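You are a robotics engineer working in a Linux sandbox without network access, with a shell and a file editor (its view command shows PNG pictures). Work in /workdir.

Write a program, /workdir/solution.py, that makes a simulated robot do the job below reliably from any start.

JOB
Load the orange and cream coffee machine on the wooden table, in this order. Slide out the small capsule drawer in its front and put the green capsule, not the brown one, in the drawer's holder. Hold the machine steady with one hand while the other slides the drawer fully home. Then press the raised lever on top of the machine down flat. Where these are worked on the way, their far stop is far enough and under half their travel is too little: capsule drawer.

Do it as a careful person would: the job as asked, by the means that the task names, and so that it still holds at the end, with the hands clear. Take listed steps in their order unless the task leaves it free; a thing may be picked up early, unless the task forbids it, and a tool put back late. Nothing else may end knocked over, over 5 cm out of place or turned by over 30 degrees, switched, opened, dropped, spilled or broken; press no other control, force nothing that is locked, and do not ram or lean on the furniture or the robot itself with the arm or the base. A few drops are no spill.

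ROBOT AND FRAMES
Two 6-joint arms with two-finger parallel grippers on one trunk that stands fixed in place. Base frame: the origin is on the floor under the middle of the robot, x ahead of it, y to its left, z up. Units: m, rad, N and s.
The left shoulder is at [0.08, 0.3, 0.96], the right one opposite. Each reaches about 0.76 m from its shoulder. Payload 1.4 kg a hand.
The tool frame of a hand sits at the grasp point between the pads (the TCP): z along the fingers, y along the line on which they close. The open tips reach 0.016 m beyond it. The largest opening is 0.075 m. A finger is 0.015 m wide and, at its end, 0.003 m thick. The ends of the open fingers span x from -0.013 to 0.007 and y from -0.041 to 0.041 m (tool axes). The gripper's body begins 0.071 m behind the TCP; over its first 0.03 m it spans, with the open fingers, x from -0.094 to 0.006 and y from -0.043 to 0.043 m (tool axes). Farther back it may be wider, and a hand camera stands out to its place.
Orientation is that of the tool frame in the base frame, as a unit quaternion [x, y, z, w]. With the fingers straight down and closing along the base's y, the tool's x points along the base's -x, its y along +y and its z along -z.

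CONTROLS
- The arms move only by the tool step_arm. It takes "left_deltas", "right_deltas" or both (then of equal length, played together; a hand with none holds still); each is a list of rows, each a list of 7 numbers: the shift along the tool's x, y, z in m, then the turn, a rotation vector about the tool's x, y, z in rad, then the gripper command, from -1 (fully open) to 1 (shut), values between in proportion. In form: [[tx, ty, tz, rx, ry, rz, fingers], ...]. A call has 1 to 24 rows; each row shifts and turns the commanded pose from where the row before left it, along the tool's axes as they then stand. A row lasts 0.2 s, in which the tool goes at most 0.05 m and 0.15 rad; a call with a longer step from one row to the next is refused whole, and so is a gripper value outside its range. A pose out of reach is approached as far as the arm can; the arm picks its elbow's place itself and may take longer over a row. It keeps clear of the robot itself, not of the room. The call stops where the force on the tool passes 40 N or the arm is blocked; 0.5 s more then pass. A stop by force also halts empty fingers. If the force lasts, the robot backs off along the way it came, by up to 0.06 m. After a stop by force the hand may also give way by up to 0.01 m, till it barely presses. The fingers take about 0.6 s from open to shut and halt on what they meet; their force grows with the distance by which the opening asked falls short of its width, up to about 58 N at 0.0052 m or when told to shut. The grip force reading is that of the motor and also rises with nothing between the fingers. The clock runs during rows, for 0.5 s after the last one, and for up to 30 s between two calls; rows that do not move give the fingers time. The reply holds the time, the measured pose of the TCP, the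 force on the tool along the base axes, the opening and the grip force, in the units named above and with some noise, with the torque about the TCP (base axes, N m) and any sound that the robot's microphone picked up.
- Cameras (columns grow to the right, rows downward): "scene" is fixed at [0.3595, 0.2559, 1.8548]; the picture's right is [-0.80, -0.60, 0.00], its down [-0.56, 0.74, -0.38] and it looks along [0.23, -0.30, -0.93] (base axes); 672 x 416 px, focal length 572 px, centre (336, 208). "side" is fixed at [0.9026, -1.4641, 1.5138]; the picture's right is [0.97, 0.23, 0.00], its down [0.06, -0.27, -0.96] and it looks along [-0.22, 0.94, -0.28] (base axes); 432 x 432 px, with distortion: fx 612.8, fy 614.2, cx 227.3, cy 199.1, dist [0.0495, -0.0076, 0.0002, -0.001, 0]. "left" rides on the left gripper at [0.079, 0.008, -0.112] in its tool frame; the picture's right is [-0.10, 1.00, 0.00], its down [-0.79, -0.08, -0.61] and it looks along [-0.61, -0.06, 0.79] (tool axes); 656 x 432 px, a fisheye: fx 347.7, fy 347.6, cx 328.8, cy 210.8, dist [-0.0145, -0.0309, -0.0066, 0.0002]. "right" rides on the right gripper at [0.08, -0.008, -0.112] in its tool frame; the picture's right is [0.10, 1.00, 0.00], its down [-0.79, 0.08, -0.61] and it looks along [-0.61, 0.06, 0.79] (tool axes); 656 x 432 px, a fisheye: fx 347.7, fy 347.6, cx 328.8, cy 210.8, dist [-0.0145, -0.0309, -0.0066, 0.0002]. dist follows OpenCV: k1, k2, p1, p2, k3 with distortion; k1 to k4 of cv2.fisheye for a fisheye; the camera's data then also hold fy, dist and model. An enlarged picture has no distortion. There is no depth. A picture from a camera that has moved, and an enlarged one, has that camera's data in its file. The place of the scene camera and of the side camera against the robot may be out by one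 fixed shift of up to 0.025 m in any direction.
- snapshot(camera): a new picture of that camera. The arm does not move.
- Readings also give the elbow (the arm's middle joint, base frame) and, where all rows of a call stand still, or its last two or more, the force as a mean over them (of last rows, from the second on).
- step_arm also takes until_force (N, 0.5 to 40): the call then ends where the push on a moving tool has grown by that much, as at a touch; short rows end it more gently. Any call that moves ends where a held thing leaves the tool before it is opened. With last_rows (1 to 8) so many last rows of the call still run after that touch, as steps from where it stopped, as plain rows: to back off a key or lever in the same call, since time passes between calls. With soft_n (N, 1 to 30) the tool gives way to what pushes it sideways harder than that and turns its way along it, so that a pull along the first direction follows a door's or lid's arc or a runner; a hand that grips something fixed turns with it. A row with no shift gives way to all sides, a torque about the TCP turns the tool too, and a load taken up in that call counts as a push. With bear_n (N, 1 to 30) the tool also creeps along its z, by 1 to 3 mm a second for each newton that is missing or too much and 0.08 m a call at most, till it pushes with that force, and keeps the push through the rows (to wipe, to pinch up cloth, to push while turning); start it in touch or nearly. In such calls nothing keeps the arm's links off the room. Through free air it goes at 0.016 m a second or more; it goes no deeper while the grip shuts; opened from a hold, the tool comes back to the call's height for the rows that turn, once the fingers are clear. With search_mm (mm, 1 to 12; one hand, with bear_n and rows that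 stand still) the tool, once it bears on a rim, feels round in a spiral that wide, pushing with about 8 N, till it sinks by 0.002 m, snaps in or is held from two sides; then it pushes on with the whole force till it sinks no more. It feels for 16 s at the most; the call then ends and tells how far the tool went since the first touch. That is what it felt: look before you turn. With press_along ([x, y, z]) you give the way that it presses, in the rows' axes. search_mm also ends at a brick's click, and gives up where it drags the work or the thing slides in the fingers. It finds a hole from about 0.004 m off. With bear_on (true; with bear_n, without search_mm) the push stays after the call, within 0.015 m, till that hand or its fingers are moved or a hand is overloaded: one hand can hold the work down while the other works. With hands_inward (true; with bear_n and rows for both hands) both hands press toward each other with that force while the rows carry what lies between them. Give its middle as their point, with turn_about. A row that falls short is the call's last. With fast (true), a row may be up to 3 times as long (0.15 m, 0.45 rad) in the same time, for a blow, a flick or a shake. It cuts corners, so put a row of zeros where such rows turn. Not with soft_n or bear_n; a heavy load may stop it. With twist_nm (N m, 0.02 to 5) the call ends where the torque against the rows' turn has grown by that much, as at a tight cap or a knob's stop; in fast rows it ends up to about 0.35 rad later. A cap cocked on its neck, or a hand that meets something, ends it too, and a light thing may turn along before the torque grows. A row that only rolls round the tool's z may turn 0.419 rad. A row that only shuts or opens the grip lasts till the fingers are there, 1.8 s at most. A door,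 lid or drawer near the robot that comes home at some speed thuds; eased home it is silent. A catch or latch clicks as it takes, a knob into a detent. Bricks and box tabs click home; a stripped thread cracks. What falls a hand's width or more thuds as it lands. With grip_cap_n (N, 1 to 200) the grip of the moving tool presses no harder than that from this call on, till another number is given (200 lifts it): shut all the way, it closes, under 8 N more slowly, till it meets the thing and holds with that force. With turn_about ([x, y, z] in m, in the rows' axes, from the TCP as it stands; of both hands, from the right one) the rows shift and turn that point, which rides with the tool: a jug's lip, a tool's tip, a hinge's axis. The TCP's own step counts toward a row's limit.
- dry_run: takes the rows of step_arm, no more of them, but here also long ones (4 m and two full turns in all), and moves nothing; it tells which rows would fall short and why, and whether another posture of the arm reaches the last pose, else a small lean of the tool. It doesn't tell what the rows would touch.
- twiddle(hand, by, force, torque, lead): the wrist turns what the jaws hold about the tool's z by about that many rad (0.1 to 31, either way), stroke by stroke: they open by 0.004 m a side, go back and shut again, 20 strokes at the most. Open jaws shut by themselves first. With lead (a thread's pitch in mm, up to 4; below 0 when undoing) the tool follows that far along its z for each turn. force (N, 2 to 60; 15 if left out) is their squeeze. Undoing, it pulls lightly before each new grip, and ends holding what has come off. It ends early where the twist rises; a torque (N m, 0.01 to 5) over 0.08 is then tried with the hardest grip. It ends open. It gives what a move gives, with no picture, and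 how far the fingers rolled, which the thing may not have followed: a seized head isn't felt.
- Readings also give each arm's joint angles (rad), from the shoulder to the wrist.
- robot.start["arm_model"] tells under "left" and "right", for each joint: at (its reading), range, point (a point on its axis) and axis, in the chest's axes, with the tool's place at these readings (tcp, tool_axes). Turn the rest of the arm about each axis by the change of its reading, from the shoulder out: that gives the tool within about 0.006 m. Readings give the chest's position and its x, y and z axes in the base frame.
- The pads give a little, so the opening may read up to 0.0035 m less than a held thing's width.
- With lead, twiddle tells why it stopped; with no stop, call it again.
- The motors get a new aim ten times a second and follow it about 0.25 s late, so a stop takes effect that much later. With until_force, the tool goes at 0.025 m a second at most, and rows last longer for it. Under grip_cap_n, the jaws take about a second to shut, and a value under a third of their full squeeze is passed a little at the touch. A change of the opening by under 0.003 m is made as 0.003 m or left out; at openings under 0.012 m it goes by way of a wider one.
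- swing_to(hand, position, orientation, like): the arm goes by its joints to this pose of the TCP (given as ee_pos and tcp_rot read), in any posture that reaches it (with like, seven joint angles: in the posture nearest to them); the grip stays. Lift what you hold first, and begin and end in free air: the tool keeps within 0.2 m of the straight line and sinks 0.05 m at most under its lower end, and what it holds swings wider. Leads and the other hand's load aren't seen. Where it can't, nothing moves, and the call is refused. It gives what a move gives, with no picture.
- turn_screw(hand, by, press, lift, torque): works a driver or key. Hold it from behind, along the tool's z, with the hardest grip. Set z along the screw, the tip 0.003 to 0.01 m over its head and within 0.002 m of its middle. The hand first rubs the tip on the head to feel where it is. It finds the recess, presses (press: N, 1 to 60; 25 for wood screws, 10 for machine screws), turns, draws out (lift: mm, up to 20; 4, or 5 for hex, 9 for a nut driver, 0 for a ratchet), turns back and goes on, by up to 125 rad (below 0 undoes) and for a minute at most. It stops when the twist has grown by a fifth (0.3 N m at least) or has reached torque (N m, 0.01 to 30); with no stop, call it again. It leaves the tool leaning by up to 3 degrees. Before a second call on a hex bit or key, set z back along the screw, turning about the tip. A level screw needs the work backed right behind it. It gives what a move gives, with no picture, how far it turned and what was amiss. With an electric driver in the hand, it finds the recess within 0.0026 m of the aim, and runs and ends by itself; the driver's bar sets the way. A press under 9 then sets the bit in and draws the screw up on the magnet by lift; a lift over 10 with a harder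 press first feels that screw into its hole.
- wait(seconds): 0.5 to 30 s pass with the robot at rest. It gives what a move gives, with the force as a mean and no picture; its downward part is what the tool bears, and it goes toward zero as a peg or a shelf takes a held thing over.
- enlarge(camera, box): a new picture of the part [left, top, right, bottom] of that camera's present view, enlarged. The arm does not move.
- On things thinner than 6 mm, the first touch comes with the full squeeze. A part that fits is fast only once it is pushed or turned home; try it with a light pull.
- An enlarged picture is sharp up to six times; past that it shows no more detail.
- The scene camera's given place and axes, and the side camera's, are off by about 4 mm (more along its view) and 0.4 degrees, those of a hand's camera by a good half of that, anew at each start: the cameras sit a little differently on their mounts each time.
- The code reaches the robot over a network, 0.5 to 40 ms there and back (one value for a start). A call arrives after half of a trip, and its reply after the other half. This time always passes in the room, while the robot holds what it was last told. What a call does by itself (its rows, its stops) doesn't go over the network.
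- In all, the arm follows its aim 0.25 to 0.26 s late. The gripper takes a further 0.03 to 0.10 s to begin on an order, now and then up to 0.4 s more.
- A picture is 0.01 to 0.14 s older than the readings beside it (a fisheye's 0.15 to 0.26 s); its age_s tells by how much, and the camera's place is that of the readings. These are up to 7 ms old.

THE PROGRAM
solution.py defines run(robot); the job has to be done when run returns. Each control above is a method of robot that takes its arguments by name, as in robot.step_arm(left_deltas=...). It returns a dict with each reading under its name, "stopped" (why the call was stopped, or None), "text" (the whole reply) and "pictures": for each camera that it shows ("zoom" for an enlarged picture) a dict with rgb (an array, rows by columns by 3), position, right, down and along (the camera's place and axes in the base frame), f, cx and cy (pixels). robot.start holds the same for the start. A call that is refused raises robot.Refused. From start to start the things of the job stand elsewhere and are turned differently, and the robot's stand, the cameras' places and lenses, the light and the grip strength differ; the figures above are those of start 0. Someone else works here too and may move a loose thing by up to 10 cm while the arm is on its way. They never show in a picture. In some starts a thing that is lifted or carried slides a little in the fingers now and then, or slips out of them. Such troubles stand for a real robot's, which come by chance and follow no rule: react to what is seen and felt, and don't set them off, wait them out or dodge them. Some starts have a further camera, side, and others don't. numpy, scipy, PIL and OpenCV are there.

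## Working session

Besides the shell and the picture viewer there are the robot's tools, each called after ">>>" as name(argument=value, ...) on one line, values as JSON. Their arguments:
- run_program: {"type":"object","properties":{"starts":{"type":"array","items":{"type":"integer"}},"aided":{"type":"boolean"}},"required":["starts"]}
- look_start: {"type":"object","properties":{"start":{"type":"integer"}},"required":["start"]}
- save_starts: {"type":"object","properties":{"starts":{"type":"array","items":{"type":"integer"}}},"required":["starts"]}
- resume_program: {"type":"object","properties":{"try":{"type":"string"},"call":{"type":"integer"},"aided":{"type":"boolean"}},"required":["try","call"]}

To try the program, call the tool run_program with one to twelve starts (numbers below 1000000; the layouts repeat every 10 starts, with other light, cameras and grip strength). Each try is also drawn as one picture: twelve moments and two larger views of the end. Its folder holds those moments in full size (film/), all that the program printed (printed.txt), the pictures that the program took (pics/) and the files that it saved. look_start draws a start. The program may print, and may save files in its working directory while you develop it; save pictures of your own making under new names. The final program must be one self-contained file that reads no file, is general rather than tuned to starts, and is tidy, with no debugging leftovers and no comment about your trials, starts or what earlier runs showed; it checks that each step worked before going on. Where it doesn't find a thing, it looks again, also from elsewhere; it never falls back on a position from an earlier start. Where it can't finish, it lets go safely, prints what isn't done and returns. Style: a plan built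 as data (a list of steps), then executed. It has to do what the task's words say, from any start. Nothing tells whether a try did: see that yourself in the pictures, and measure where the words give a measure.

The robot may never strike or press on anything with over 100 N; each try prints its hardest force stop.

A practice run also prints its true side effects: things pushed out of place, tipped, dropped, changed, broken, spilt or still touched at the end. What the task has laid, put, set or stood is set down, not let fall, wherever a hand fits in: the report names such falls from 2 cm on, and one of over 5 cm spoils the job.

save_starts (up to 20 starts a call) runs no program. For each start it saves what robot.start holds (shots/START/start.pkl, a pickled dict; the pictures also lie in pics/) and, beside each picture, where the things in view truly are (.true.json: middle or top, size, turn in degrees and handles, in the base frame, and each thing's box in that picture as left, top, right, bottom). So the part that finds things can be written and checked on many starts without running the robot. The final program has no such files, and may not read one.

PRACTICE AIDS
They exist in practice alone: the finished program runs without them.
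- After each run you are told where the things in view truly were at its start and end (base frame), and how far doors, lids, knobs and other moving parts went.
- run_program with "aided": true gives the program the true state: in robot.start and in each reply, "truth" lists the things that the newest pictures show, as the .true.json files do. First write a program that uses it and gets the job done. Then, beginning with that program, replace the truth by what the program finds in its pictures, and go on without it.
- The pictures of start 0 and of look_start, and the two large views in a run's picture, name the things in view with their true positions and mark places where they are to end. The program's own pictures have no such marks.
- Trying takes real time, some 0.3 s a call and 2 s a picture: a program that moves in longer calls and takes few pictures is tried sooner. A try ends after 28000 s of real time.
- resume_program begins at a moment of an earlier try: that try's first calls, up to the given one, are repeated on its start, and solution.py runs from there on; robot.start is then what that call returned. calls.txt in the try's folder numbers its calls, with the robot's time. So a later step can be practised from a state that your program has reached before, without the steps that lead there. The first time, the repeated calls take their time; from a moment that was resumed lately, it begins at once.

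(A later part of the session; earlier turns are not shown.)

```bash
cd /workdir && cat src/e_planner.py src/g_plan.py dev/dbg.py dev/exp2.py dev/mk.sh
```

```text
# ---------------------------------------------------------------- planning

ROOM = 0.02   # clearance that counts as ample
UNREACHABLE = -9.0
DETOURS = [np.r_[step, 0, 0, 0] * size for size in (0.06, 0.12) for step in block((-1, 0), (0, -1, 1), (0, 1, -1))]


class Planner:
    """Tests poses for reach and clearance, and moves the arms between them."""

    def __init__(self, world):
        self.world = world

    def clearance(self, arm, joints, opening, parts=MACHINE):
        world = self.world
        hulls = arm.hulls(joints, opening)
        points = skin(hulls)
        local = [apply(inv(frame), points) for frame in machine_frames(world.value)]
        gaps = [distance_to(part, local[part.group]) for part in parts]
        gaps += [2 * (points[:, 2].min() - world.value[2]), distance_to(TRUNK, apply(inv(world.chest), points))]
        for top in world.clutter:
            beside, above = norm((points - top)[:, :2], axis=1) - RIM, points[:, 2] - top[2]
            gaps.append(np.hypot(np.maximum(beside, 0), np.maximum(above, 0)).min())
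        other = arm.other
        gaps.append(cKDTree(skin(other.hulls(other.joints, other.opening))).query(points, distance_upper_bound=0.1)[0].min() - 0.02)
        return min(gaps)

    def reach(self, arm, poses):
        """The least leeway of the arm's joints at these poses."""
        postures = [arm.solve(goal, arm.rest) for goal in poses]
        return min(UNREACHABLE if joints is None else arm.leeway(joints) for joints in postures)

    def ratings(self, arm, poses, opening, parts=MACHINE):
        """For each pose 1 where room and reach are ample, and below 0 where it can't be taken."""
        ratings, joints = np.full(len(poses), UNREACHABLE), arm.rest
        for k, goal in enumerate(poses):
            joints = arm.solve(goal, joints)
            if joints is None:
                break
            ratings[k] = min(1.0, (arm.leeway(joints) - 0.05) / 0.2, self.clearance(arm, joints, opening, parts) / ROOM)
        return ratings

    def rate(self, arm, poses, opening=FULL_OPENING, parts=MACHINE):
        return self.ratings(arm, poses, opening, parts).min()

    def travel(self, arm, goal):
        """Go to a pose by the first route that keeps clear of everything known, or else the clearest."""
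        start, high = arm.tool, self.world.value[2] + 0.30
        back, ahead = backed(start, 0.08), backed(goal, 0.08)
        up, over = [raised(end, max(0.03, high - end[2, 3])) for end in (start, goal)]
        routes = [[], [ahead], [back], [back, ahead], [up, over], [arm.home], [back, arm.home], [back, arm.home, ahead]]
        for change in DETOURS:
            via = nudged(start, difference(start, goal) / 2 + change)
            routes += [[via], [back, via, ahead]]
        best, best_stops = -1.0, None
        for route in routes:
            stops = [start, *route, goal]
            way = [start] + [step for a, b in zip(stops, stops[1:]) for step in line(a, b, 0.02, 0.12)]
            ratings, growth = self.ratings(arm, way, arm.opening), 0.3 * np.arange(len(way))
            wanted = np.minimum(1.0, np.minimum(ratings[0] + growth, ratings[-1] + growth[::-1]))
            margin = (ratings - wanted).min() if ratings[-1] > UNREACHABLE else UNREACHABLE
            if margin > best:
                best, best_stops = margin, stops[1:]
            if best > -0.25:
                break
        require(best > -0.8, f"the {arm.side} arm finds no clear way")
        arm.move(*best_stops)

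    def go_home(self, arm):
        if norm(difference(arm.tool, arm.home)[:3]) > 0.04:
            self.travel(arm, arm.home)


# ---------------------------------------------------------------- the plan

# After trouble the hands let go, and the job goes on from so many steps back.
Step = namedtuple("Step", "name act check back tries")
PLAN = [
    Step("find the coffee machine", Job.find_machine, Job.check_reach, 0, 3),
    Step("slide the drawer out", Job.open_drawer, Job.check_drawer_out, 1, 4),
    Step("pick up the green capsule", Job.take_capsule, Job.check_in_hand, 0, 4),
    Step("put the capsule in the holder", Job.set_capsule, Job.check_seated, 2, 2),
    Step("hold the machine steady", Job.hold_machine, Job.check_held, 0, 2),
    Step("slide the drawer home", Job.shut_drawer, Job.check_drawer_home, 1, 2),
    Step("let go of the machine", Job.release_machine, Job.check_clear, 0, 3),
    Step("press the lever flat", Job.press_lever, Job.check_lever_flat, 0, 2),
    Step("take the hands clear", Job.clear_hands, Job.check_clear, 0, 3),
]


def run(robot):
    job = Job(robot)
    failures = Counter()
    index = 0
    while index < len(PLAN):
        step = PLAN[index]
        try:
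            step.act(job)
            step.check(job)
            index += 1
        except Trouble as trouble:
            print(f"Could not {step.name}: {trouble}.")
            failures[step] += 1
            job.let_go()
            if failures[step] == step.tries:
                print("Not done:", "; ".join(left.name for left in PLAN[index:]))
                return
            index -= step.back
    print("Done: the capsule is in, the drawer is home and the lever is flat.")


# ======================= development instrumentation (not part of the final program)
import time as _time, pickle as _pickle, traceback as _tb
np.set_printoptions(precision=3, suppress=True, linewidth=200)
_LOG = open('log.txt', 'w'); _W = {}; _N = [0]; _SAVE = []
_print = print
def print(*a):
    _print(*a, file=_LOG); _LOG.flush()
    if a and str(a[0]).startswith(('Could', 'Not done', 'Done')): _print('#%d' % _N[0], *a)
def _truth(r):
    T = r.get('truth')
    if not T: return ''
    out = ''
    for t in T:
        n = t['name']
        if n == 'capsule drawer': out += ' s=%.4f' % t['now']
        if n == 'piercing lever': out += ' lev=%.1f' % t['now']
        if n == 'capsule coffee machine': out += ' M=%s/%s/%s' % (t['centre'][:2], t['yaw'], t['tilt'])
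        if n == 'coffee capsule': out += ' C=%s/%s' % (t['centre'], t['tilt'])
    return out
_call = World.call
def _c(self, name, **k):
    _W['w'] = self; _N[0] += 1
    r = _call(self, name, **k)
    if name == 'enlarge':
        _W['rgb'] = r['pictures']['zoom']; cv2.imwrite('p%03d.jpg' % _N[0], _W['rgb']['rgb'][..., ::-1])
        new = [x for x in _truth(r).replace(', ', ',').split() if x not in _W.get('seen', [])]; _W['seen'] = [x for x in _W.get('seen', []) if x[0] == 'C' or x[:2] not in [y[:2] for y in new]] + new
        print('  #%d pic %s' % (_N[0], k['camera']), *new)
    else:
        for s in SIDES:
            if s + '_deltas' in k:
                a = self.arms[s]; m = inv(self.frame()) @ a.tool
                snd = [l for l in r['text'].splitlines() if any(x in l.lower() for x in ('sound', 'click', 'thud', 'hear', 'short', 'bear'))]
                print('  #%d t%.1f %s n%d %s uvz %s F(uvz) %s w %.4f %s %s' % (_N[0], r['time_s'], s[0], len(k[s + '_deltas']), {a_: b for a_, b in k.items() if 'deltas' not in a_ and a_ != 'press_along'} or '', (m[:3, 3] * 1e3).round(1), (a.force @ self.frame()[:3, :3]).round(1), a.opening, (r['stopped'] or '')[:70], snd or ''), *(['err', ((a.solve(a.aim, a.reading) - a.reading) * 1e3).round().astype(int)] if a.grip > 0 and a.solve(a.aim, a.reading) is not None and np.abs(a.solve(a.aim, a.reading) - a.reading).max() > 0.04 else []))
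    return r
World.call = _c
_view = World.view
def _v(self, *a, **k):
    v = _view(self, *a, **k); v.pic = _W['rgb']; v.n = _N[0]; return v
World.view = _v
def _draw(view, parts, frames, name, groups=(0, 1, 2)):
    im = view.pic['rgb'].copy(); im[~view.free] = (im[~view.free] * 0.7 + [0, 0, 70]).astype(np.uint8)
    e = Drawing(view, parts, frames).outline(groups)
    for p in e.pixel: cv2.circle(im, tuple(int(x) for x in p * 16), 18, (255, 0, 255), -1, cv2.LINE_AA, 4)
    cv2.imwrite('v%03d_%s.jpg' % (view.n, name), im[..., ::-1])
_fm = World.fit_machine
def _f(self, view, value, spread, search, scan=None):
    r = _fm(self, view, value, spread, search, scan)
    fr = [inv(view.eye(r.value)) @ f for f in machine_frames(r.value)]
    P = np.array([0.16, 0, 0.18]); d = apply(inv(fr[0]), apply(inv(view.eye(value)) @ machine_frames(value)[0], P)) - P
    print('     machine fit n %d share %.2f s %.4f lev %.1f corr %s' % (r.matches, r.share, r.value[SLIDE], np.degrees(r.value[ANGLE]), (d * 1e3).round(1)))
    _draw(view, MACHINE, fr, 'm'); _SAVE.append(('m', view.n, view.pic, np.packbits(view.free), fr, r.value))
    return r
World.fit_machine = _f
_fc = World.fit_capsule
def _g(self, view, guess, doubts):
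    f, o = _fc(self, view, guess, doubts)
    if o > getattr(view, 'best', -1):
        view.second = getattr(view, 'best', -1); view.best = o; view.found = f
    else: view.second = max(view.second, o)
    _W['cv'] = view
    return f, o
World.fit_capsule = _g
def _report(self):
    v = _W.pop('cv', None)
    if v is not None:
        fr = [inv(v.eye(self.value)) @ f for f in machine_frames(self.value) + [v.found]]
        print('     capsule overlap %.2f (next %.2f) xyz %s uvz %s axis %s' % (v.best, v.second, v.found[:3, 3], (apply(inv(self.frame()), v.found[:3, 3]) * 1e3).round(1), v.found[:3, 2] @ self.frame()[:3, :3]))
        _draw(v, CAPSULE + MACHINE, fr, 'c', [3]); _SAVE.append(('c', v.n, v.pic, np.packbits(v.free), fr, None))
_orig = dict(vars(Job))
def _wrap(cls, name, after=None, loud=True):
    f = getattr(cls, name)
    def g(self, *a, **k):
        if loud: print('>', name, *[getattr(x, 'side', '') for x in a])
        try: r = f(self, *a, **k)
        except Trouble as e:
            if loud: print('!!', name, e)
            raise
        finally:
            if after: after(self)
        return r
    setattr(cls, name, g)
_wrap(World, 'look_for_capsule', _report, False)
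def _rh(self):
    _report(self.world)
    if self.in_hand is not None: print('     in hand', (self.in_hand[:3, 3] * 1e3).round(1), self.in_hand[:3, 2])
_wrap(Job, 'check_in_hand', _rh, False)
_wrap(Job, 'check_seated', lambda j: _report(j.world), False)
for _n in [st.act.__name__ for st in PLAN] + 'survey grip_tab slide leave_tab find_capsule let_go set_down'.split():
    if hasattr(Job, _n): _wrap(Job, _n)
_names = {getattr(f, '__name__', ''): n for n, f in _orig.items()}
PLAN = [st._replace(act=getattr(Job, st.act.__name__), check=getattr(Job, st.check.__name__)) for st in PLAN]
_cg = Job.choose_grasp
def _cg2(self):
    a, h, t = _cg(self); print('     grasp', a.side, 'heading %.0f tilt %.0f' % (np.degrees(h), np.degrees(t)), 'clutter', np.array(self.world.clutter).round(2).tolist()); return a, h, t
Job.choose_grasp = _cg2
_settle = Arm.settle
def _s(self, goal, *a, **k):
    m = _settle(self, goal, *a, **k); print('     settled', (difference(self.tool, goal)[:3] @ self.world.frame()[:3, :3] * 1e3).round(1)); return m
Arm.settle = _s
_run = run
def run(robot):
    t = _time.process_time()
    try: _run(robot)
    except Exception as e:
        print(_tb.format_exc()); _print('EXC', repr(e)[:200])
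    w = _W['w']; print('belief', w.value, 'cpu %.0f' % (_time.process_time() - t))
    _pickle.dump(_SAVE, open('fits.pkl', 'wb'))
def _run(robot):
    job = Job(robot)
    job.find_machine(); job.press_lever()
cd /workdir; cat src/[a-z]_*.py $@ > solution.py; python3 -c "exec(open('/workdir/solution.py').read().replace(\"open('log.txt', 'w')\",'None'))"
```

```bash
cd /workdir && cat src/f_job.py
```

```text
# ---------------------------------------------------------------- the steps

PINCH = np.array([-0.003, 0.0, 0.005])      # the middle of the pads, in the tool's frame
KNOB_GRIP = np.array([0.166, 0.0, 0.003])   # in the lever's frame
TAB_TILT = rad(52)
KNOB_TILTS = rad([50, 90])                  # of the hand on the flat and on the raised lever
CAPSULE_GRIP, TAB_GRIP, LEVER_GRIP = 12, 40, 18
HOLD_FORCE = 8.0
GRASP_OPENING = 0.058
GRASP_TILTS = rad([45, 35, 25, 10, -5, -20, -35])
GRASP_TURNS = rad(sorted(range(-105, 106, 15), key=abs))
BUT_DRAWER = [part for part in MACHINE if part.group != DRAWER]
SLIDES = (SLIDE, np.linspace(0, TRAVEL, 19))
ANGLES = (ANGLE, np.linspace(0, RAISED, 19))


def grasp_pose(capsule, heading, tilt):
    """The tool pose that pinches a resting capsule at its rim, or at its foot if that is on top."""
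    axis = capsule[:3, 2]
    if abs(axis[2]) < 0.7:
        heading += wrapped(2 * (np.arctan2(axis[1], axis[0]) - heading)) / 2
    return hand_pose(capsule[:3, 3] + axis * (0.0125 if axis[2] > -0.7 else -0.008), heading, tilt) @ pose(-PINCH)


def lean_of(in_hand):
    """The tilt of the hand at which the held capsule is upright."""
    return np.arctan2(-in_hand[0, 2], -in_hand[2, 2])


class Job:
    """The steps and their checks. The worker moves drawer and lever, the helper steadies the machine."""

    def __init__(self, robot):
        self.world = World(robot)
        self.planner = Planner(self.world)
        self.worker = self.helper = self.carrier = self.in_hand = None
        self.free_places, self.tried = [], []
        self.holding = False
        self.unloaded = 0.0

    @property
    def heading(self):
        """The direction from the machine's front to its back."""
        return wrapped(self.world.value[YAW] - np.pi)

    def at(self, group, point, tilt, swing=0.0):
        """A tool pose at a point of the machine, facing its front but for a swing to the side."""
        return hand_pose(apply(self.world.frame(group), point), self.heading + swing, tilt)

    def at_tab(self, out=0.0):
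        return self.at(DRAWER, TAB + (out, 0, 0), TAB_TILT)

    def at_knob(self, angle):
        """The tool pose that pinches the ends of the lever's knob when the lever stands at this angle."""
        knob = apply(pose(PIVOT, (0, -angle, 0)), KNOB_GRIP)
        return self.at(BODY, knob, np.interp(angle, (0, RAISED), KNOB_TILTS)) @ pose(-PINCH)

    def survey(self, arm, scan=None):
        """Look at the machine from well in front of it, which also calibrates this arm."""
        views = [backed(self.at(DRAWER, TAB + (0, 0, 0.01), rad(50), swing), 0.11)
                 for swing in -arm.outward * rad([0, 15, 30, 45, 60])]
        self.planner.travel(arm, max(views, key=lambda view: self.planner.rate(arm, [view])))
        self.world.look_at_machine(arm.side, scan)

    # The machine

    def find_machine(self):
        world = self.world
        found = world.find_machine("scene")
        for arm in world.arms.values():
            if not found:
                arm.move(arm.lookout)
                found = world.find_machine(arm.side)
                arm.move(arm.home)
        require(found, "the coffee machine is not to be seen")
        poses = [self.at_tab(), self.at_tab(TRAVEL), self.at_knob(RAISED), self.at_knob(0)]
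        reach = {arm: self.planner.reach(arm, poses) for arm in self.world.arms.values()}
        self.helper, self.worker = sorted(reach, key=reach.get)

    def check_reach(self):
        require(self.planner.reach(self.worker, [self.at_tab()]) > 0, "the drawer is out of reach")

    def hold_machine(self):
        """Press the helper's shut fingertips on the machine's top, between the lever and the side."""
        arm, world = self.helper, self.world
        if self.worker.grip < 0:
            self.planner.go_home(self.worker)
            self.survey(arm)
        arm.shut(TAB_GRIP)
        parts = [part for part in MACHINE if part.group != BODY or part.high[2] > TOP]

        def spot(x, tilt, swing):
            return backed(self.at(BODY, (x, -0.043 * arm.outward, TOP + 0.004), tilt, swing), 0.016)

        def merit(choice):
            return self.planner.rate(arm, [spot(*choice), raised(spot(*choice), 0.04)], 0.0, parts) - 0.1 * choice[1]

        choice = max(itertools.product((0.02, 0.04), rad([45, 55, 65]), -arm.outward * rad([40, 55, 70, 85])), key=merit)
        self.planner.travel(arm, raised(spot(*choice), 0.04))
        world.look_at_machine(arm.side)
        arm.settle(raised(spot(*choice), 0.008), tolerance=0.003)
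        self.holding, self.unloaded = True, arm.force[2]
        arm.move(raised(spot(*choice), -0.005), shift=0.006, touching=True)
        arm.move(raised(spot(*choice), -0.005), shift=0.012, touching=True, push=-HOLD_FORCE * UP)

    def check_held(self):
        arm = self.helper
        height = apply(inv(self.world.frame()) @ arm.tool, (0, 0, 0.016))[2] - TOP
        require(abs(height) < 0.015 and arm.force[2] - self.unloaded > 2, "the hand does not bear on the machine")

    def release_machine(self):
        if self.holding:
            self.holding = False
            self.helper.relax()
            self.helper.move(raised(self.helper.tool, 0.05))
            self.planner.go_home(self.helper)
            self.helper.open()

    # The drawer

    def grip_tab(self):
        arm = self.worker
        self.planner.travel(arm, backed(self.at_tab(), 0.045))
        self.world.look_at_machine(arm.side)
        arm.settle(self.at_tab())
        arm.shut(TAB_GRIP)
        require(0.038 < arm.opening < 0.05, f"the fingers have not got the drawer's tab (opening {arm.opening:.3f} m)")

    def slide(self, to):
        """Move the gripped tab until the drawer stands out by this much or, going home, clicks."""
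        arm, world = self.worker, self.world
        out, begin, start, clicks = world.frame()[:3, 0], world.value[SLIDE], arm.tool, world.clicks
        way = np.sign(to - begin)
        for lead in np.arange(0, 0.045, 0.004):
            arm.move(pose((to - begin + way * lead) * out) @ start, shift=0.006, touching=True)
            reached = begin + difference(start, arm.tool)[:3] @ out
            if way * (to - reached) < 0.002 or (to < 0 and world.clicks > clicks):
                break
        arm.relax()
        world.value[SLIDE] = np.clip(reached, 0, TRAVEL)

    def leave_tab(self):
        self.worker.open()
        self.worker.move(backed(self.worker.tool, 0.05))

    def open_drawer(self):
        world = self.world
        self.survey(self.worker, SLIDES)
        if world.value[SLIDE] < TRAVEL - 0.008:
            self.grip_tab()
            self.slide(TRAVEL - 0.002)
            self.leave_tab()

    def check_drawer_out(self):
        self.survey(self.worker, SLIDES)
        require(self.world.value[SLIDE] > TRAVEL - 0.009, f"the drawer is out by only {self.world.value[SLIDE]:.3f} m")

    def shut_drawer(self):
        self.survey(self.worker, SLIDES)
        self.grip_tab()
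        if self.world.value[SLIDE] > 0.02:
            self.slide(0.012)
        self.check_held()
        self.slide(-0.005)
        self.leave_tab()

    def check_drawer_home(self):
        self.survey(self.worker, SLIDES)
        require(self.world.value[SLIDE] < 0.003, f"the drawer still stands out by {self.world.value[SLIDE]:.3f} m")

    # The capsule

    def seat(self):
        return self.world.frame(DRAWER) @ pose(HOLDER + HALF_HEIGHT * UP)

    def sightings(self, things):
        """Look for the capsule: from above at the small things and the drawer, then with the hands."""
        world = self.world
        for point in [*(things[:4] - HALF_HEIGHT * UP), self.seat()[:3, 3]]:
            yield world.look_for_capsule("scene", point, 0.05)
        for place in ((0.20, 0.0), (0.10, 0.15), (0.10, -0.15), (0.32, 0.15), (0.32, -0.15)):
            point = apply(world.frame(), (*place, HALF_HEIGHT))
            views = [(arm, hand_pose(point, arm.bearing(point) + turn, rad(50)) @ pose((0, 0, -0.22), (0, rad(38), 0)))
                     for turn in GRASP_TURNS[:9] for arm in world.arms.values()]
            arm, view = max(views, key=lambda entry: self.planner.rate(entry[0], entry[1:]))
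            self.planner.travel(arm, view)
            found = world.look_for_capsule(arm.side, point, 0.16)
            self.planner.go_home(arm)
            yield found

    def find_capsule(self):
        world = self.world
        self.clear_hands()
        things, self.free_places = world.scan_table()
        world.capsule = next((found for found in self.sightings(things) if found is not None), None)
        require(world.capsule is not None, "the green capsule is not to be seen")
        world.clutter = [place for place in [*world.clutter, *things] if norm((place - world.capsule[:3, 3])[:2]) > 0.03]

    def grasps(self, capsule, arm, tilts=GRASP_TILTS):
        """(merit, heading, tilt) of the grasps that have room and leave the hand's camera a free view."""
        middle, axis = capsule[:3, 3], capsule[:3, 2]
        parts = BUT_DRAWER if middle[2] > self.world.value[2] + 0.1 else MACHINE
        bearing = arm.bearing(middle)
        headings = bearing + GRASP_TURNS if abs(axis[2]) > 0.7 else np.arctan2(axis[1], axis[0]) + rad([0, 180])
        for tilt, heading in itertools.product(tilts, headings):
            grasp = grasp_pose(capsule, heading, tilt)
            sight = np.linspace(middle, (backed(grasp, 0.05) @ arm.mount)[:3, 3], 20)
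            if all(norm(sight - place, axis=1).min() > 0.035 for place in self.world.clutter):
                rating = self.planner.rate(arm, [backed(grasp, way) for way in (0, 0.04, 0.08)], GRASP_OPENING, parts)
                if rating > 0.4:
                    yield rating - 0.15 * abs(wrapped(heading - bearing)) - 0.3 * max(0, abs(bearing) - 0.6), heading, tilt

    def seating(self, arm, in_hand):
        """(rating, tool pose) of the best way to stand the held capsule in the holder."""
        level = inv(in_hand)
        facing = np.arctan2(level[1, 1], level[0, 1]) - np.pi / 2
        options = []
        for swing in rad(np.arange(-50, 51, 10)):
            tool = pose(self.seat()[:3, 3], (self.heading + swing - facing) * UP) @ level
            rating = self.planner.rate(arm, [tool, raised(tool, 0.06)], GRASP_OPENING, BUT_DRAWER)
            options.append((rating - 0.2 * abs(swing), tool))
        rating, tool = max(options, key=lambda option: option[0])
        return (rating if rad(20) < lean_of(in_hand) < rad(85) else UNREACHABLE), tool

    def setting_down(self, arm, in_hand, places):
        """(rank, tool pose) that sets the held capsule on the table: upright if possible, else lying."""
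        for rank, resting in enumerate(rad([0, 82, -82])):
            wanted = wrapped(lean_of(in_hand) - resting)
            tilt = np.clip(wanted, GRASP_TILTS.min(), GRASP_TILTS.max())
            for place, turn in itertools.product(places, GRASP_TURNS) if abs(tilt - wanted) < rad(22) else ():
                tool = hand_pose((0, 0, 0), arm.bearing(place) + turn, tilt)
                corners = apply(tool @ in_hand, np.vstack([part.corners for part in CAPSULE]))
                tool[:3, 3] = place + 0.002 * UP - (*corners.mean(0)[:2], corners[:, 2].min())
                if self.planner.rate(arm, [tool, backed(tool, 0.06)], GRASP_OPENING) > 0.6:
                    return rank, tool
        return np.inf, None

    def handy_places(self):
        """A few free places on the table from which the worker can take an upright capsule with ease."""
        ideal = self.worker.pivots[1] + (0.32, -0.2 * self.worker.outward, 0)
        front = apply(self.world.frame(), (0.2, 0, 0))
        places = sorted(self.free_places, key=lambda place: norm((place - ideal)[:2]))
        handy = (place for place in places[:60] if norm(place - front) > 0.11 and any(
            merit > 0.85 for merit, _, _ in self.grasps(pose(place + HALF_HEIGHT * UP), self.worker, GRASP_TILTS[:1])))
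        return list(itertools.islice(handy, 4))

    def choose_grasp(self):
        """(arm, heading, tilt): a grasp that can seat the capsule, or else one that can right or move it."""
        capsule, options = self.world.capsule, []
        for arm in (self.worker, self.helper):
            for merit, heading, tilt in self.grasps(capsule, arm):
                in_hand = inv(grasp_pose(capsule, heading, tilt)) @ capsule
                merit -= 0.2 * sum(arm is other and abs(wrapped(heading - way)) < 0.4 for other, way in self.tried)
                options.append((merit + 0.1 * (arm is self.worker), (arm, round(lean_of(in_hand), 1)), in_hand, (arm, heading, tilt)))
        options = {option[1]: option for option in sorted(options, key=lambda option: option[0])}.values()
        require(options, "there is no room to take the capsule")
        direct = [(merit + rating - 0.5 * abs(lean - rad(45)), grasp) for merit, (arm, lean), in_hand, grasp in options
                  if (rating := self.seating(arm, in_hand)[0]) > 0.3]
        if not direct:
            places = self.handy_places()
            direct = [(merit - rank, grasp) for merit, (arm, _), in_hand, grasp in options
                      if (rank := self.setting_down(arm, in_hand, places)[0]) < np.inf]
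        require(direct, "the capsule can't be righted")
        return max(direct, key=lambda option: option[0])[1]

    def approach(self, arm, heading, tilt):
        """Close in on the capsule, looking as the hand goes; tells whether it lay as expected."""
        world = self.world
        for distance in (0.08, 0.05, 0.03):
            expected = world.capsule
            self.planner.travel(arm, backed(grasp_pose(expected, heading, tilt), distance))
            world.capsule = world.look_for_capsule(arm.side, expected[:3, 3], distance + 0.02)
            require(world.capsule is not None, "the capsule is not seen where it was")
            change = world.capsule - expected
            if norm(change[:3, 3]) > 0.3 * distance or norm(change[:3, 2]) > 0.4:
                return False
        return True

    def lift_capsule(self):
        world, arm = self.world, None
        self.find_capsule()
        for _ in range(5):
            chosen, heading, tilt = self.choose_grasp()
            self.tried.append((chosen, heading))
            if chosen is not arm:
                arm = chosen
                self.planner.go_home(arm.other)
                self.survey(arm)
                arm.open(GRASP_OPENING)
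            if self.approach(arm, heading, tilt):
                arm.settle(grasp_pose(world.capsule, heading, tilt), shift=0.01)
                arm.shut(CAPSULE_GRIP)
                self.tried.clear()
                self.carrier, self.in_hand = arm, inv(arm.tool) @ world.capsule
                arm.move(raised(arm.tool, 0.006), backed(arm.tool, 0.07), shift=0.012)
                return self.check_in_hand()
        raise Trouble("the capsule does not stay in its place")

    def set_down(self):
        arm = self.carrier
        tool = self.setting_down(arm, self.in_hand, self.handy_places())[1]
        require(tool is not None, "there is no free place for the capsule")
        self.planner.travel(arm, raised(tool, 0.04))
        arm.move(raised(tool, 0.01), tool, shift=0.006)
        arm.open(GRASP_OPENING)
        self.carrier = None
        arm.move(backed(arm.tool, 0.08), shift=0.015)
        arm.open()

    def take_capsule(self):
        """Pick the capsule up, after righting it or moving it on the table where that is needed."""
        for _ in range(5):
            self.lift_capsule()
            if self.seating(self.carrier, self.in_hand)[0] > 0.2:
                return
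            self.set_down()
        raise Trouble("the capsule can't be taken in a way that suits the holder")

    def check_in_hand(self):
        """Make sure that the capsule is in the fingers, and see how it sits there now."""
        arm, world = self.carrier, self.world
        require(0.024 < arm.opening < 0.043, f"the capsule is not in the fingers (opening {arm.opening:.3f} m)")
        view = world.view(arm.side, apply(arm.tool, self.in_hand[:3, 3]), 0.045, fingers=False)
        guesses = [arm.tool @ pose(PINCH, (0, turn, 0)) @ pose(-PINCH) @ self.in_hand for turn in (0, -0.4, 0.4)]
        fits = [world.fit_capsule(view, guess, [0.005] * 3 + [0.15] * 3) for guess in guesses]
        found, overlap = max(fits, key=lambda result: result[1])
        require(overlap > 0.45, "the capsule is not seen in the fingers")
        self.in_hand = inv(arm.tool) @ found

    def set_capsule(self):
        arm, world = self.carrier, self.world
        self.planner.travel(arm, raised(self.seating(arm, self.in_hand)[1], 0.06))
        for height in (0.024, 0.019):
            self.check_in_hand()
            world.look_at_machine(arm.side)
            rating, tool = self.seating(arm, self.in_hand)
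            require(rating > 0, "the capsule has slid too far in the fingers")
            arm.settle(raised(tool, height), shift=0.008)
        arm.move(raised(tool, 0.009), shift=0.005)
        arm.move(raised(tool, 0.003), shift=0.005)
        arm.open(GRASP_OPENING)
        self.carrier = None
        arm.move(raised(arm.tool, 0.04), shift=0.012)
        arm.open()
        if arm is self.helper:
            self.planner.go_home(arm)

    def check_seated(self):
        self.survey(self.worker)
        seat = self.seat()
        view = self.world.view(self.worker.side, seat[:3, 3], 0.05)
        found, overlap = self.world.fit_capsule(view, seat, (0.003, 0.003, 0.006, 0.2, 0.2, 0.001))
        require(overlap > 0.45 and abs(found[2, 3] - seat[2, 3]) < 0.005 and found[2, 2] > np.cos(rad(15)),
                "the capsule does not stand in the holder")

    # The lever

    def held_angle(self):
        x, _, z = apply(inv(self.world.frame()) @ self.worker.tool, PINCH) - PIVOT
        return np.arctan2(z, x) - np.arctan2(KNOB_GRIP[2], KNOB_GRIP[0])

    def press_lever(self):
        """Pinch the knob and follow its arc, pushing harder wherever the lever holds back."""
        world, arm = self.world, self.worker
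        world.look_at_machine("scene", ANGLES)
        for distance in (0.07, 0.035):
            self.planner.travel(arm, backed(self.at_knob(world.value[ANGLE]), distance))
            world.look_at_knob(arm.side)
        arm.settle(self.at_knob(world.value[ANGLE]))
        arm.shut(LEVER_GRIP)
        require(0.038 < arm.opening < 0.05, f"the fingers have not got the lever's knob (opening {arm.opening:.3f} m)")
        force, angle, clicks = 2.0, self.held_angle(), world.clicks
        while force < 13 and arm.opening > 0.035 and not (world.clicks > clicks and angle < rad(6)):
            way = world.frame()[:3, :3] @ (np.sin(angle / 2), 0, -np.cos(angle / 2))
            arm.move(self.at_knob(max(angle - rad(5), 0.0)), shift=0.01, touching=True, push=force * way)
            before, angle = angle, self.held_angle()
            print("force", force, "angle %.1f" % np.degrees(angle))
            force += 2.0 * (before - angle < rad(2.5))
        world.value[ANGLE] = max(angle, 0.0)
        arm.relax()
        arm.open()
        arm.move(backed(arm.tool, 0.05))

    def check_lever_flat(self):
        self.survey(self.worker, ANGLES)
        require(self.world.value[ANGLE] < rad(4), f"the lever stands at {np.degrees(self.world.value[ANGLE]):.0f} degrees")

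    # Letting go

    def clear_hands(self):
        for arm in self.world.arms.values():
            self.planner.go_home(arm)

    def check_clear(self):
        for arm in self.world.arms.values():
            require(self.planner.clearance(arm, arm.joints, arm.opening) > ROOM, f"the {arm.side} hand is not clear")

    def let_go(self):
        """Set down what is held, take all pressure off the machine and draw both hands back."""
        for arm in self.world.arms.values():
            if arm.grip > -1 and not (arm is self.helper and self.holding):
                arm.relax()
                if arm is self.carrier and arm.opening > 0.02:
                    self.set_down()
                else:
                    arm.open()
                    arm.move(backed(arm.tool, 0.04))
        self.carrier = None
        self.release_machine()
        if self.worker:
            self.clear_hands()
```

```bash
cd /workdir && grep -n "" runs/015_start46/log.txt | sed -n '1,400p' | cut -c1-220 | tail -n 130
```

```text
102:     machine fit n 126 share 0.68 s 0.0619 lev 54.4 corr [-0.8  3.2 -0.7]
103:  #58 pic right
104:     capsule overlap 0.69 (next -1.00) xyz [ 0.477 -0.019  0.943] uvz [153.8  -0.8 189.3] axis [0.009 0.003 1.   ]
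105:> hold_machine
106:  #59 t88.5 r n10  uvz [366.  228.  245.6] F(uvz) [ 2.1 -2.2 -3. ] w 0.0749  
107:> survey left
108:  #60 t91.8 l n13  uvz [304.8 -23.4 256. ] F(uvz) [-0.7 -5.1 -2.6] w 0.0749  
109:  #61 pic left
110:     machine fit n 122 share 0.69 s 0.0622 lev 54.4 corr [10.8 -9.4  1.2]
111:  #62 t95.0 l n2 {'grip_cap_n': 40} uvz [314.9 -30.3 257.4] F(uvz) [ 0.  -2.2 -0.5] w 0.0000  
112:  #63 t95.9 l n2 {'grip_cap_n': 40} uvz [314.9 -30.1 257.7] F(uvz) [ 0.  -2.4 -0.6] w 0.0000  
113:  #64 t99.0 l n11  uvz [ 40.3 -58.3 299.4] F(uvz) [ 6.5 -3.9 -3.8] w 0.0000  
114:  #65 pic left
115:     machine fit n 128 share 0.63 s 0.0610 lev 54.4 corr [-1.8 -1.5 -1.4]
116:  #66 t100.5 l n3  uvz [ 47.4 -54.8 259.9] F(uvz) [-6.5  3.2  1.4] w 0.0000  
117:  #67 t101.4 l n2  uvz [ 44.8 -54.9 261. ] F(uvz) [-1.   1.2 -1.5] w 0.0000  
118:  #68 t102.4 l n2  uvz [ 43.9 -56.  264.5] F(uvz) [-6.9  4.1  1. ] w 0.0000  
119:     settled [ 0.5  0.6 -0. ]
120:  #69 t103.7 l n4  uvz [ 43.9 -54.2 257.4] F(uvz) [-7.1  6.2  3.1] w 0.0000  
121:  #70 t105.7 l n7  uvz [ 46.1 -54.7 254.2] F(uvz) [-1.2  1.1  7.7] w 0.0000   err [ 2 47 59 98 41 -3]
122:> shut_drawer
123:> survey right 
124:  #71 t108.3 r n10  uvz [300.6   0.8 257.4] F(uvz) [ 3.5  3.8 -2.5] w 0.0749  
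125:  #72 pic right
126:     machine fit n 133 share 0.70 s 0.0617 lev 54.4 corr [-0.3  0.5  0.7]
127:> grip_tab
128:  #73 t110.2 r n4  uvz [256.8   0.9 206.7] F(uvz) [ 0.4 -0.4  1.7] w 0.0749  
129:  #74 pic right
130:     machine fit n 119 share 0.72 s 0.0614 lev 54.4 corr [ 0.7 -2.8  0.5]
131:  #75 t112.1 r n5  uvz [220.5   0.5 179.3] F(uvz) [4.5 1.7 0.8] w 0.0749  
132:     settled [ 0.9 -0.5 -1.3]
133:  #76 t114.6 r n2 {'grip_cap_n': 40} uvz [219.   -0.2 179.7] F(uvz) [2.6 0.9 0. ] w 0.0436  
134:  #77 t115.5 r n2 {'grip_cap_n': 40} uvz [219.   -0.2 179.7] F(uvz) [2.9 0.5 0.4] w 0.0436  
135:> slide 
136:  #78 t118.1 r n10  uvz [170.8  -0.7 179.7] F(uvz) [4.6 2.9 0.2] w 0.0436  
137:  #79 t119.0 r n2  uvz [170.9  -1.2 180.1] F(uvz) [-1.2 -1.  -0.3] w 0.0436  
138:> slide 
139:  #80 t120.7 r n5  uvz [156.6  -0.3 179.5] F(uvz) [9.9 3.3 0.4] w 0.0436  ['heard: click']
140:  #81 t121.6 r n2  uvz [156.6  -0.6 180.5] F(uvz) [ 0.4 -0.4  0.2] w 0.0436  
141:> leave_tab
142:  #82 t123.0 r n3  uvz [156.5  -0.6 180.8] F(uvz) [-0.3 -0.3 -0.2] w 0.0749  
143:  #83 t124.1 r n3  uvz [194.2  -1.4 212.7] F(uvz) [-3.7 -1.3  0.5] w 0.0749  
144:> survey right 
145:  #84 t125.5 r n4  uvz [244.6  -0.8 261.7] F(uvz) [-4.8 -0.2  0.4] w 0.0749  
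146:  #85 pic right s=0.0000 C=[0.549,-0.003,0.939]/0 lev=54.4
147:     machine fit n 125 share 0.68 s 0.0000 lev 54.4 corr [-1.   2.7 -1.9]
148:> release_machine
149:  #86 t127.6 l n6  uvz [ 45.8 -52.3 259.2] F(uvz) [ 3.1 -2.3 -2.4] w 0.0000  
150:  #87 t128.7 l n3  uvz [ 47.5 -52.7 317.2] F(uvz) [ 5.6 -3.1 -3. ] w 0.0000  
151:  #88 t131.9 l n13  uvz [ 182.3 -348.8  248.5] F(uvz) [-3.2  1.   2.6] w 0.0000  
152:  #89 t133.5 l n3  uvz [ 183.6 -350.5  248.4] F(uvz) [-1.5  0.3  1.3] w 0.0749  
153:> press_lever
154:  #90 pic scene
155:     machine fit n 130 share 0.76 s 0.0002 lev 54.6 corr [ 3.   1.2 -0.2]
156:  #91 t135.8 r n7  uvz [141.2   1.9 372.8] F(uvz) [ 5.8  2.  -2.6] w 0.0749  
157:  #92 pic right
158:     machine fit n 23 share 0.66 s 0.0002 lev 54.5 corr [ 0.7 -7.8  1.2]
159:  #93 t137.1 r n3  uvz [105.   -2.  395.2] F(uvz) [ 6.7  1.4 -2.3] w 0.0749  
160:  #94 pic right
161:     machine fit n 21 share 0.64 s 0.0002 lev 54.5 corr [ 0.  -2.   1.4]
162:  #95 t138.6 r n4  uvz [ 74.1   1.1 385.8] F(uvz) [ 4.3  0.2 -0.6] w 0.0749  
163:  #96 t139.6 r n2  uvz [ 70.6  -0.9 385.8] F(uvz) [ 5.6  2.1 -2. ] w 0.0749  
164:     settled [0.8 0.9 0.2]
165:  #97 t142.7 r n2 {'grip_cap_n': 18} uvz [ 70.8  -3.3 385.4] F(uvz) [2.1 1.  0.2] w 0.0418  
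166:  #98 t143.7 r n2 {'grip_cap_n': 18} uvz [ 70.8  -3.3 385.4] F(uvz) [1.2 0.5 1. ] w 0.0418  
167:  #99 t145.3 r n5  uvz [ 78.1  -3.8 383.1] F(uvz) [-10.   -1.8   0.4] w 0.0418   err [  3 -14  21 106  13   8]
168:force 2.0 angle 52.1
169:  #100 t146.3 r n2  uvz [ 81.1  -4.  381.9] F(uvz) [-11.3  -3.1   1.6] w 0.0418   err [  5 -19  28 120  17  12]
170:force 2.0 angle 51.0
171:  #101 t147.4 r n3  uvz [ 81.6  -4.1 380.6] F(uvz) [-10.8  -2.1   2.4] w 0.0418   err [  7 -13  42 156  15  11]
172:force 4.0 angle 50.6
173:  #102 t148.4 r n2  uvz [ 81.8  -4.  379.2] F(uvz) [-9.3 -2.3  4.6] w 0.0418   err [  7  -4  42 168  11  10]
174:force 6.0 angle 50.3
175:  #103 t149.3 r n2  uvz [ 81.9  -4.  378.7] F(uvz) [-8.5 -1.2  4.1] w 0.0418   err [  7   2  42 168   8  10]
176:force 8.0 angle 50.1
177:  #104 t150.3 r n2  uvz [ 82.   -4.3 378.7] F(uvz) [-8.7 -2.6  4.7] w 0.0418   err [  7   7  42 170   8   9]
178:force 10.0 angle 50.1
179:  #105 t151.2 r n2  uvz [ 82.   -4.7 378.7] F(uvz) [-6.  -1.6  5. ] w 0.0418   err [  7  11  42 170   8   7]
180:force 12.0 angle 50.1
181:  #106 t153.0 r n6  uvz [ 81.7  -3.2 382.2] F(uvz) [0.6 0.8 0. ] w 0.0418  
182:  #107 t154.5 r n3  uvz [ 81.1  -3.3 381.1] F(uvz) [ 1.6  0.2 -0.4] w 0.0749  
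183:  #108 t155.7 r n3  uvz [129.9  -2.4 385.7] F(uvz) [-3.9 -1.3  2.2] w 0.0749  
184:> survey right 
185:  #109 t157.7 r n7  uvz [245.6  -1.  260.3] F(uvz) [-2.4 -1.3  1. ] w 0.0749  
186:  #110 pic right C=[0.545,-0.005,0.939]/0 M=[0.634,0.023]/-72.0/0 lev=51.7
187:     machine fit n 103 share 0.53 s 0.0004 lev 50.3 corr [-0.5  6.6 -0.8]
188:Could not press the lever flat: the lever stands at 50 degrees.
189:> let_go
190:> release_machine
191:> clear_hands
192:  #111 t160.6 r n10  uvz [363.6 226.4 242.2] F(uvz) [-0.6 -0.1 -2.5] w 0.0749  
193:> press_lever
194:  #112 pic scene
195:     machine fit n 141 share 0.78 s 0.0002 lev 51.9 corr [-2.4 -3.3 -0.1]
196:  #113 t164.1 r n13  uvz [147.    2.7 387.9] F(uvz) [ 4.8  2.8 -2.4] w 0.0749  
197:  #114 pic right
198:     machine fit n 29 share 0.85 s 0.0002 lev 51.9 corr [0.2 0.3 0.2]
199:  #115 t165.4 r n3  uvz [112.4  -0.9 384.2] F(uvz) [2.  0.8 0.3] w 0.0749  
200:  #116 pic right
201:     machine fit n 23 share 0.72 s 0.0002 lev 51.9 corr [ 0.1 -0.6  0.1]
202:  #117 t166.9 r n4  uvz [ 78.1  -0.2 381.8] F(uvz) [ 4.7  0.9 -1.1] w 0.0749  
203:     settled [-0.4  0.2 -0.1]
204:  #118 t170.1 r n2 {'grip_cap_n': 18} uvz [ 77.1  -1.  380. ] F(uvz) [ 2.6  0.4 -0.2] w 0.0421  
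205:  #119 t171.0 r n2 {'grip_cap_n': 18} uvz [ 77.1  -1.  380. ] F(uvz) [1.8 0.3 0. ] w 0.0421  
206:  #120 t172.7 r n5  uvz [ 83.   -3.7 377. ] F(uvz) [-12.1  -2.8   1.3] w 0.0418   err [  3 -19  19 118   8  11]
207:force 2.0 angle 49.5
208:  #121 t173.8 r n3  uvz [ 85.1  -5.  374.6] F(uvz) [-10.8  -3.6   3.5] w 0.0418   err [  4 -12  28 152   9  11]
209:force 4.0 angle 48.4
210:  #122 t174.8 r n2  uvz [ 85.5  -4.8 373.3] F(uvz) [-9.3 -2.2  3.1] w 0.0418   err [  4  -6  34 158   5   9]
211:force 6.0 angle 48.0
212:  #123 t175.7 r n2  uvz [ 86.2  -5.2 372. ] F(uvz) [-6.1 -1.8  2.6] w 0.0418   err [  4   1  34 166   3   9]
213:force 8.0 angle 47.5
214:  #124 t176.7 r n2  uvz [ 86.3  -5.2 371.7] F(uvz) [-8.4 -1.6  4. ] w 0.0418   err [  4   5  36 169   2   9]
215:force 10.0 angle 47.4
216:  #125 t177.6 r n2  uvz [ 86.3  -5.2 371.7] F(uvz) [-6.5 -1.2  4.5] w 0.0418   err [  3   9  37 170   1   8]
217:force 12.0 angle 47.4
218:  #126 t179.3 r n6  uvz [ 85.9  -4.1 374.6] F(uvz) [0.4 0.6 0. ] w 0.0418  
219:  #127 t180.7 r n3  uvz [ 85.7  -3.1 374.6] F(uvz) [-0.7 -0.5  0.5] w 0.0749  
220:  #128 t181.8 r n3  uvz [135.2  -4.3 377.7] F(uvz) [-7.2 -2.4  3.2] w 0.0749  
221:> survey right 
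222:  #129 t183.8 r n7  uvz [244.3   0.3 259.1] F(uvz) [ 0.6  1.2 -0.2] w 0.0749  
223:  #130 pic right lev=48.3
224:     machine fit n 120 share 0.57 s 0.0005 lev 20.9 corr [-4.1  1.4  0.2]
225:Could not press the lever flat: the lever stands at 21 degrees.
226:> let_go
227:> release_machine
228:> clear_hands
229:  #131 t186.8 r n10  uvz [359.8 225.2 243.1] F(uvz) [ 0.3  0.7 -0.7] w 0.0749  
230:Not done: press the lever flat; take the hands clear
231:belief [ 0.622  0.022  0.754  3.447  0.     0.364 -0.016 -0.007  0.002 -0.004  0.007 -0.008  0.007 -0.03   0.037  0.007  0.001  0.06   0.001  0.006  0.01   0.052  0.012  0.089] cpu 28
```

```bash
cd /workdir && grep -n "hold_machine" -A 32 runs/015_start0/log.txt | cut -c1-220 | head -90; cat runs/015_start0/printed.txt | tail -20; ls runs/015_start0 | grep -v jpg
```

```text
109:> hold_machine
110-  #63 t93.1 l n9  uvz [ 378.6 -205.3  247.6] F(uvz) [ 1.7  1.2 -2.5] w 0.0749  
111-> survey right
112-  #64 t96.6 r n14  uvz [315.8   3.6 254.6] F(uvz) [-0.2  2.4 -0.6] w 0.0749  
113-  #65 pic right
114-     machine fit n 100 share 0.56 s 0.0654 lev 54.6 corr [20.3  1.3 -2.9]
115-  #66 t99.8 r n2 {'grip_cap_n': 40} uvz [336.6   4.4 250.1] F(uvz) [-0.1  4.8 -1.5] w 0.0000  
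116-  #67 t100.8 r n2 {'grip_cap_n': 40} uvz [336.6   4.4 250.1] F(uvz) [ 0.1  5.6 -1.8] w 0.0000  
117-  #68 t104.0 r n12  uvz [ 26.6  56.  287. ] F(uvz) [ 7.4  3.9 -2. ] w 0.0000  
118-  #69 pic right
119-     machine fit n 140 share 0.75 s 0.0651 lev 54.5 corr [-11.4  14.5   2.2]
120-  #70 t105.7 r n4  uvz [ 29.8  52.8 265.1] F(uvz) [ 3.2  2.8 -0.2] w 0.0000  
121-  #71 t106.6 r n2  uvz [ 27.   54.4 265.6] F(uvz) [ 1.5 -0.6  0.8] w 0.0000  
122-  #72 t107.6 r n2  uvz [ 27.6  54.3 264.2] F(uvz) [-0.  -0.4  0.5] w 0.0000  
123-     settled [ 0.8  0.6 -2.2]
124-  #73 t108.7 r n3  uvz [ 26.3  53.9 255.3] F(uvz) [-3.5 -2.1  2.1] w 0.0000  
125-  #74 t111.5 r n9  uvz [ 25.1  50.1 259.6] F(uvz) [-1.5 -1.   0.6] w 0.0000 stopped in row 9 (right hand): the arm was blocked (hand on something   err [ -1  67  50 202  28   0]
126:!! hold_machine the right arm stopped in row 9 (right hand): the arm was blocked (hand on something outside); the commanded pose is now the measured one
127-Could not hold the machine steady: the right arm stopped in row 9 (right hand): the arm was blocked (hand on something outside); the commanded pose is now the measured one.
128-> let_go
129-> release_machine
130-  #75 t112.5 r n2  uvz [ 26.7  51.1 256.8] F(uvz) [ 0.3  0.2 -0.2] w 0.0000  
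131-  #76 t113.6 r n3  uvz [ 28.7  53.  301. ] F(uvz) [11.4  7.4 -3.3] w 0.0000  
132-  #77 t117.3 r n15  uvz [258.5 386.6 246.9] F(uvz) [-2.2 -1.5  2.3] w 0.0000  
133-  #78 t118.9 r n3  uvz [260.1 387.  245.4] F(uvz) [-2.1 -0.9  1.4] w 0.0749  
134-> clear_hands
135:> hold_machine
136-> survey right
137-  #79 t122.5 r n15  uvz [316.    5.7 258.3] F(uvz) [ 1.   7.7 -2.6] w 0.0749  
138-  #80 pic right
139-     machine fit n 128 share 0.67 s 0.0631 lev 54.5 corr [ 1.4 -0.5 -4.2]
140-  #81 t125.7 r n2 {'grip_cap_n': 40} uvz [315.7   3.9 255.1] F(uvz) [-0.   3.1 -0.6] w 0.0000  
141-  #82 t126.6 r n2 {'grip_cap_n': 40} uvz [315.7   3.9 255.1] F(uvz) [-0.2  0.2  0.4] w 0.0000  
142-  #83 t129.5 r n11  uvz [ 20.3  53.7 299.7] F(uvz) [-0.6 -0.2  2.4] w 0.0000   err [  2 -15  41  -6  -4   1]
143-  #84 pic right
144-     machine fit n 138 share 0.72 s 0.0629 lev 54.5 corr [-2.   1.2  1.4]
145-  #85 t131.0 r n4  uvz [ 33.2  53.9 257.1] F(uvz) [-6.4 -3.3  1.1] w 0.0000  
146-  #86 t131.9 r n2  uvz [ 29.5  57.  258. ] F(uvz) [ 5.   2.1 -1.4] w 0.0000  
147-  #87 t132.9 r n2  uvz [ 29.2  53.  265. ] F(uvz) [ 6.3  4.1 -1.1] w 0.0000  
148-  #88 t133.8 r n2  uvz [ 28.2  55.6 264.1] F(uvz) [ 4.5  2.3 -1.3] w 0.0000  
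149-     settled [ 0.1 -0.8 -2. ]
150-  #89 t135.2 r n4  uvz [ 27.8  52.4 254.4] F(uvz) [-1.1 -0.   2. ] w 0.0000  
151-  #90 t138.0 r n9  uvz [ 21.8  52.5 256.7] F(uvz) [ 0.2  0.1 -0.7] w 0.0000 stopped in row 9 (right hand): the arm was blocked (hand on something   err [ -2  70  53 198  21  -3]
152:!! hold_machine the right arm stopped in row 9 (right hand): the arm was blocked (hand on something outside); the commanded pose is now the measured one
153-Could not hold the machine steady: the right arm stopped in row 9 (right hand): the arm was blocked (hand on something outside); the commanded pose is now the measured one.
154-> let_go
155-> release_machine
156-  #91 t138.9 r n2  uvz [ 22.8  53.2 254.9] F(uvz) [ 0.2  0.  -0.3] w 0.0000  
157-  #92 t140.1 r n3  uvz [ 23.3  53.3 304.4] F(uvz) [3.7 1.6 0.2] w 0.0000   err [ -2 -13  51 -51  -7   0]
158-  #93 t143.7 r n15  uvz [257.2 390.3 242. ] F(uvz) [-2.4 -0.2  2.3] w 0.0000  
159-  #94 t145.2 r n3  uvz [258.4 391.5 241.2] F(uvz) [-1.9 -0.8  0.9] w 0.0749  
160-> clear_hands
161-Not done: hold the machine steady; slide the drawer home; let go of the machine; press the lever flat; take the hands clear
162-belief [ 0.679  0.03   0.755  2.941  0.063  0.951 -0.005  0.015 -0.002  0.007  0.     0.005 -0.028  0.012 -0.007  0.09  -0.008 -0.025  0.024 -0.033  0.031 -0.029  0.001  0.003] cpu 28
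#74 Could not hold the machine steady: the right arm stopped in row 9 (right hand): the arm was blocked (hand on something outside); the commanded pose is now the measured one.
#90 Could not hold the machine steady: the right arm stopped in row 9 (right hand): the arm was blocked (hand on something outside); the commanded pose is now the measured one.
#94 Not done: hold the machine steady; slide the drawer home; let go of the machine; press the lever flat; take the hands clear
calls.txt
film
film.png
fits.pkl
log.txt
pics
printed.txt
solution.py
```

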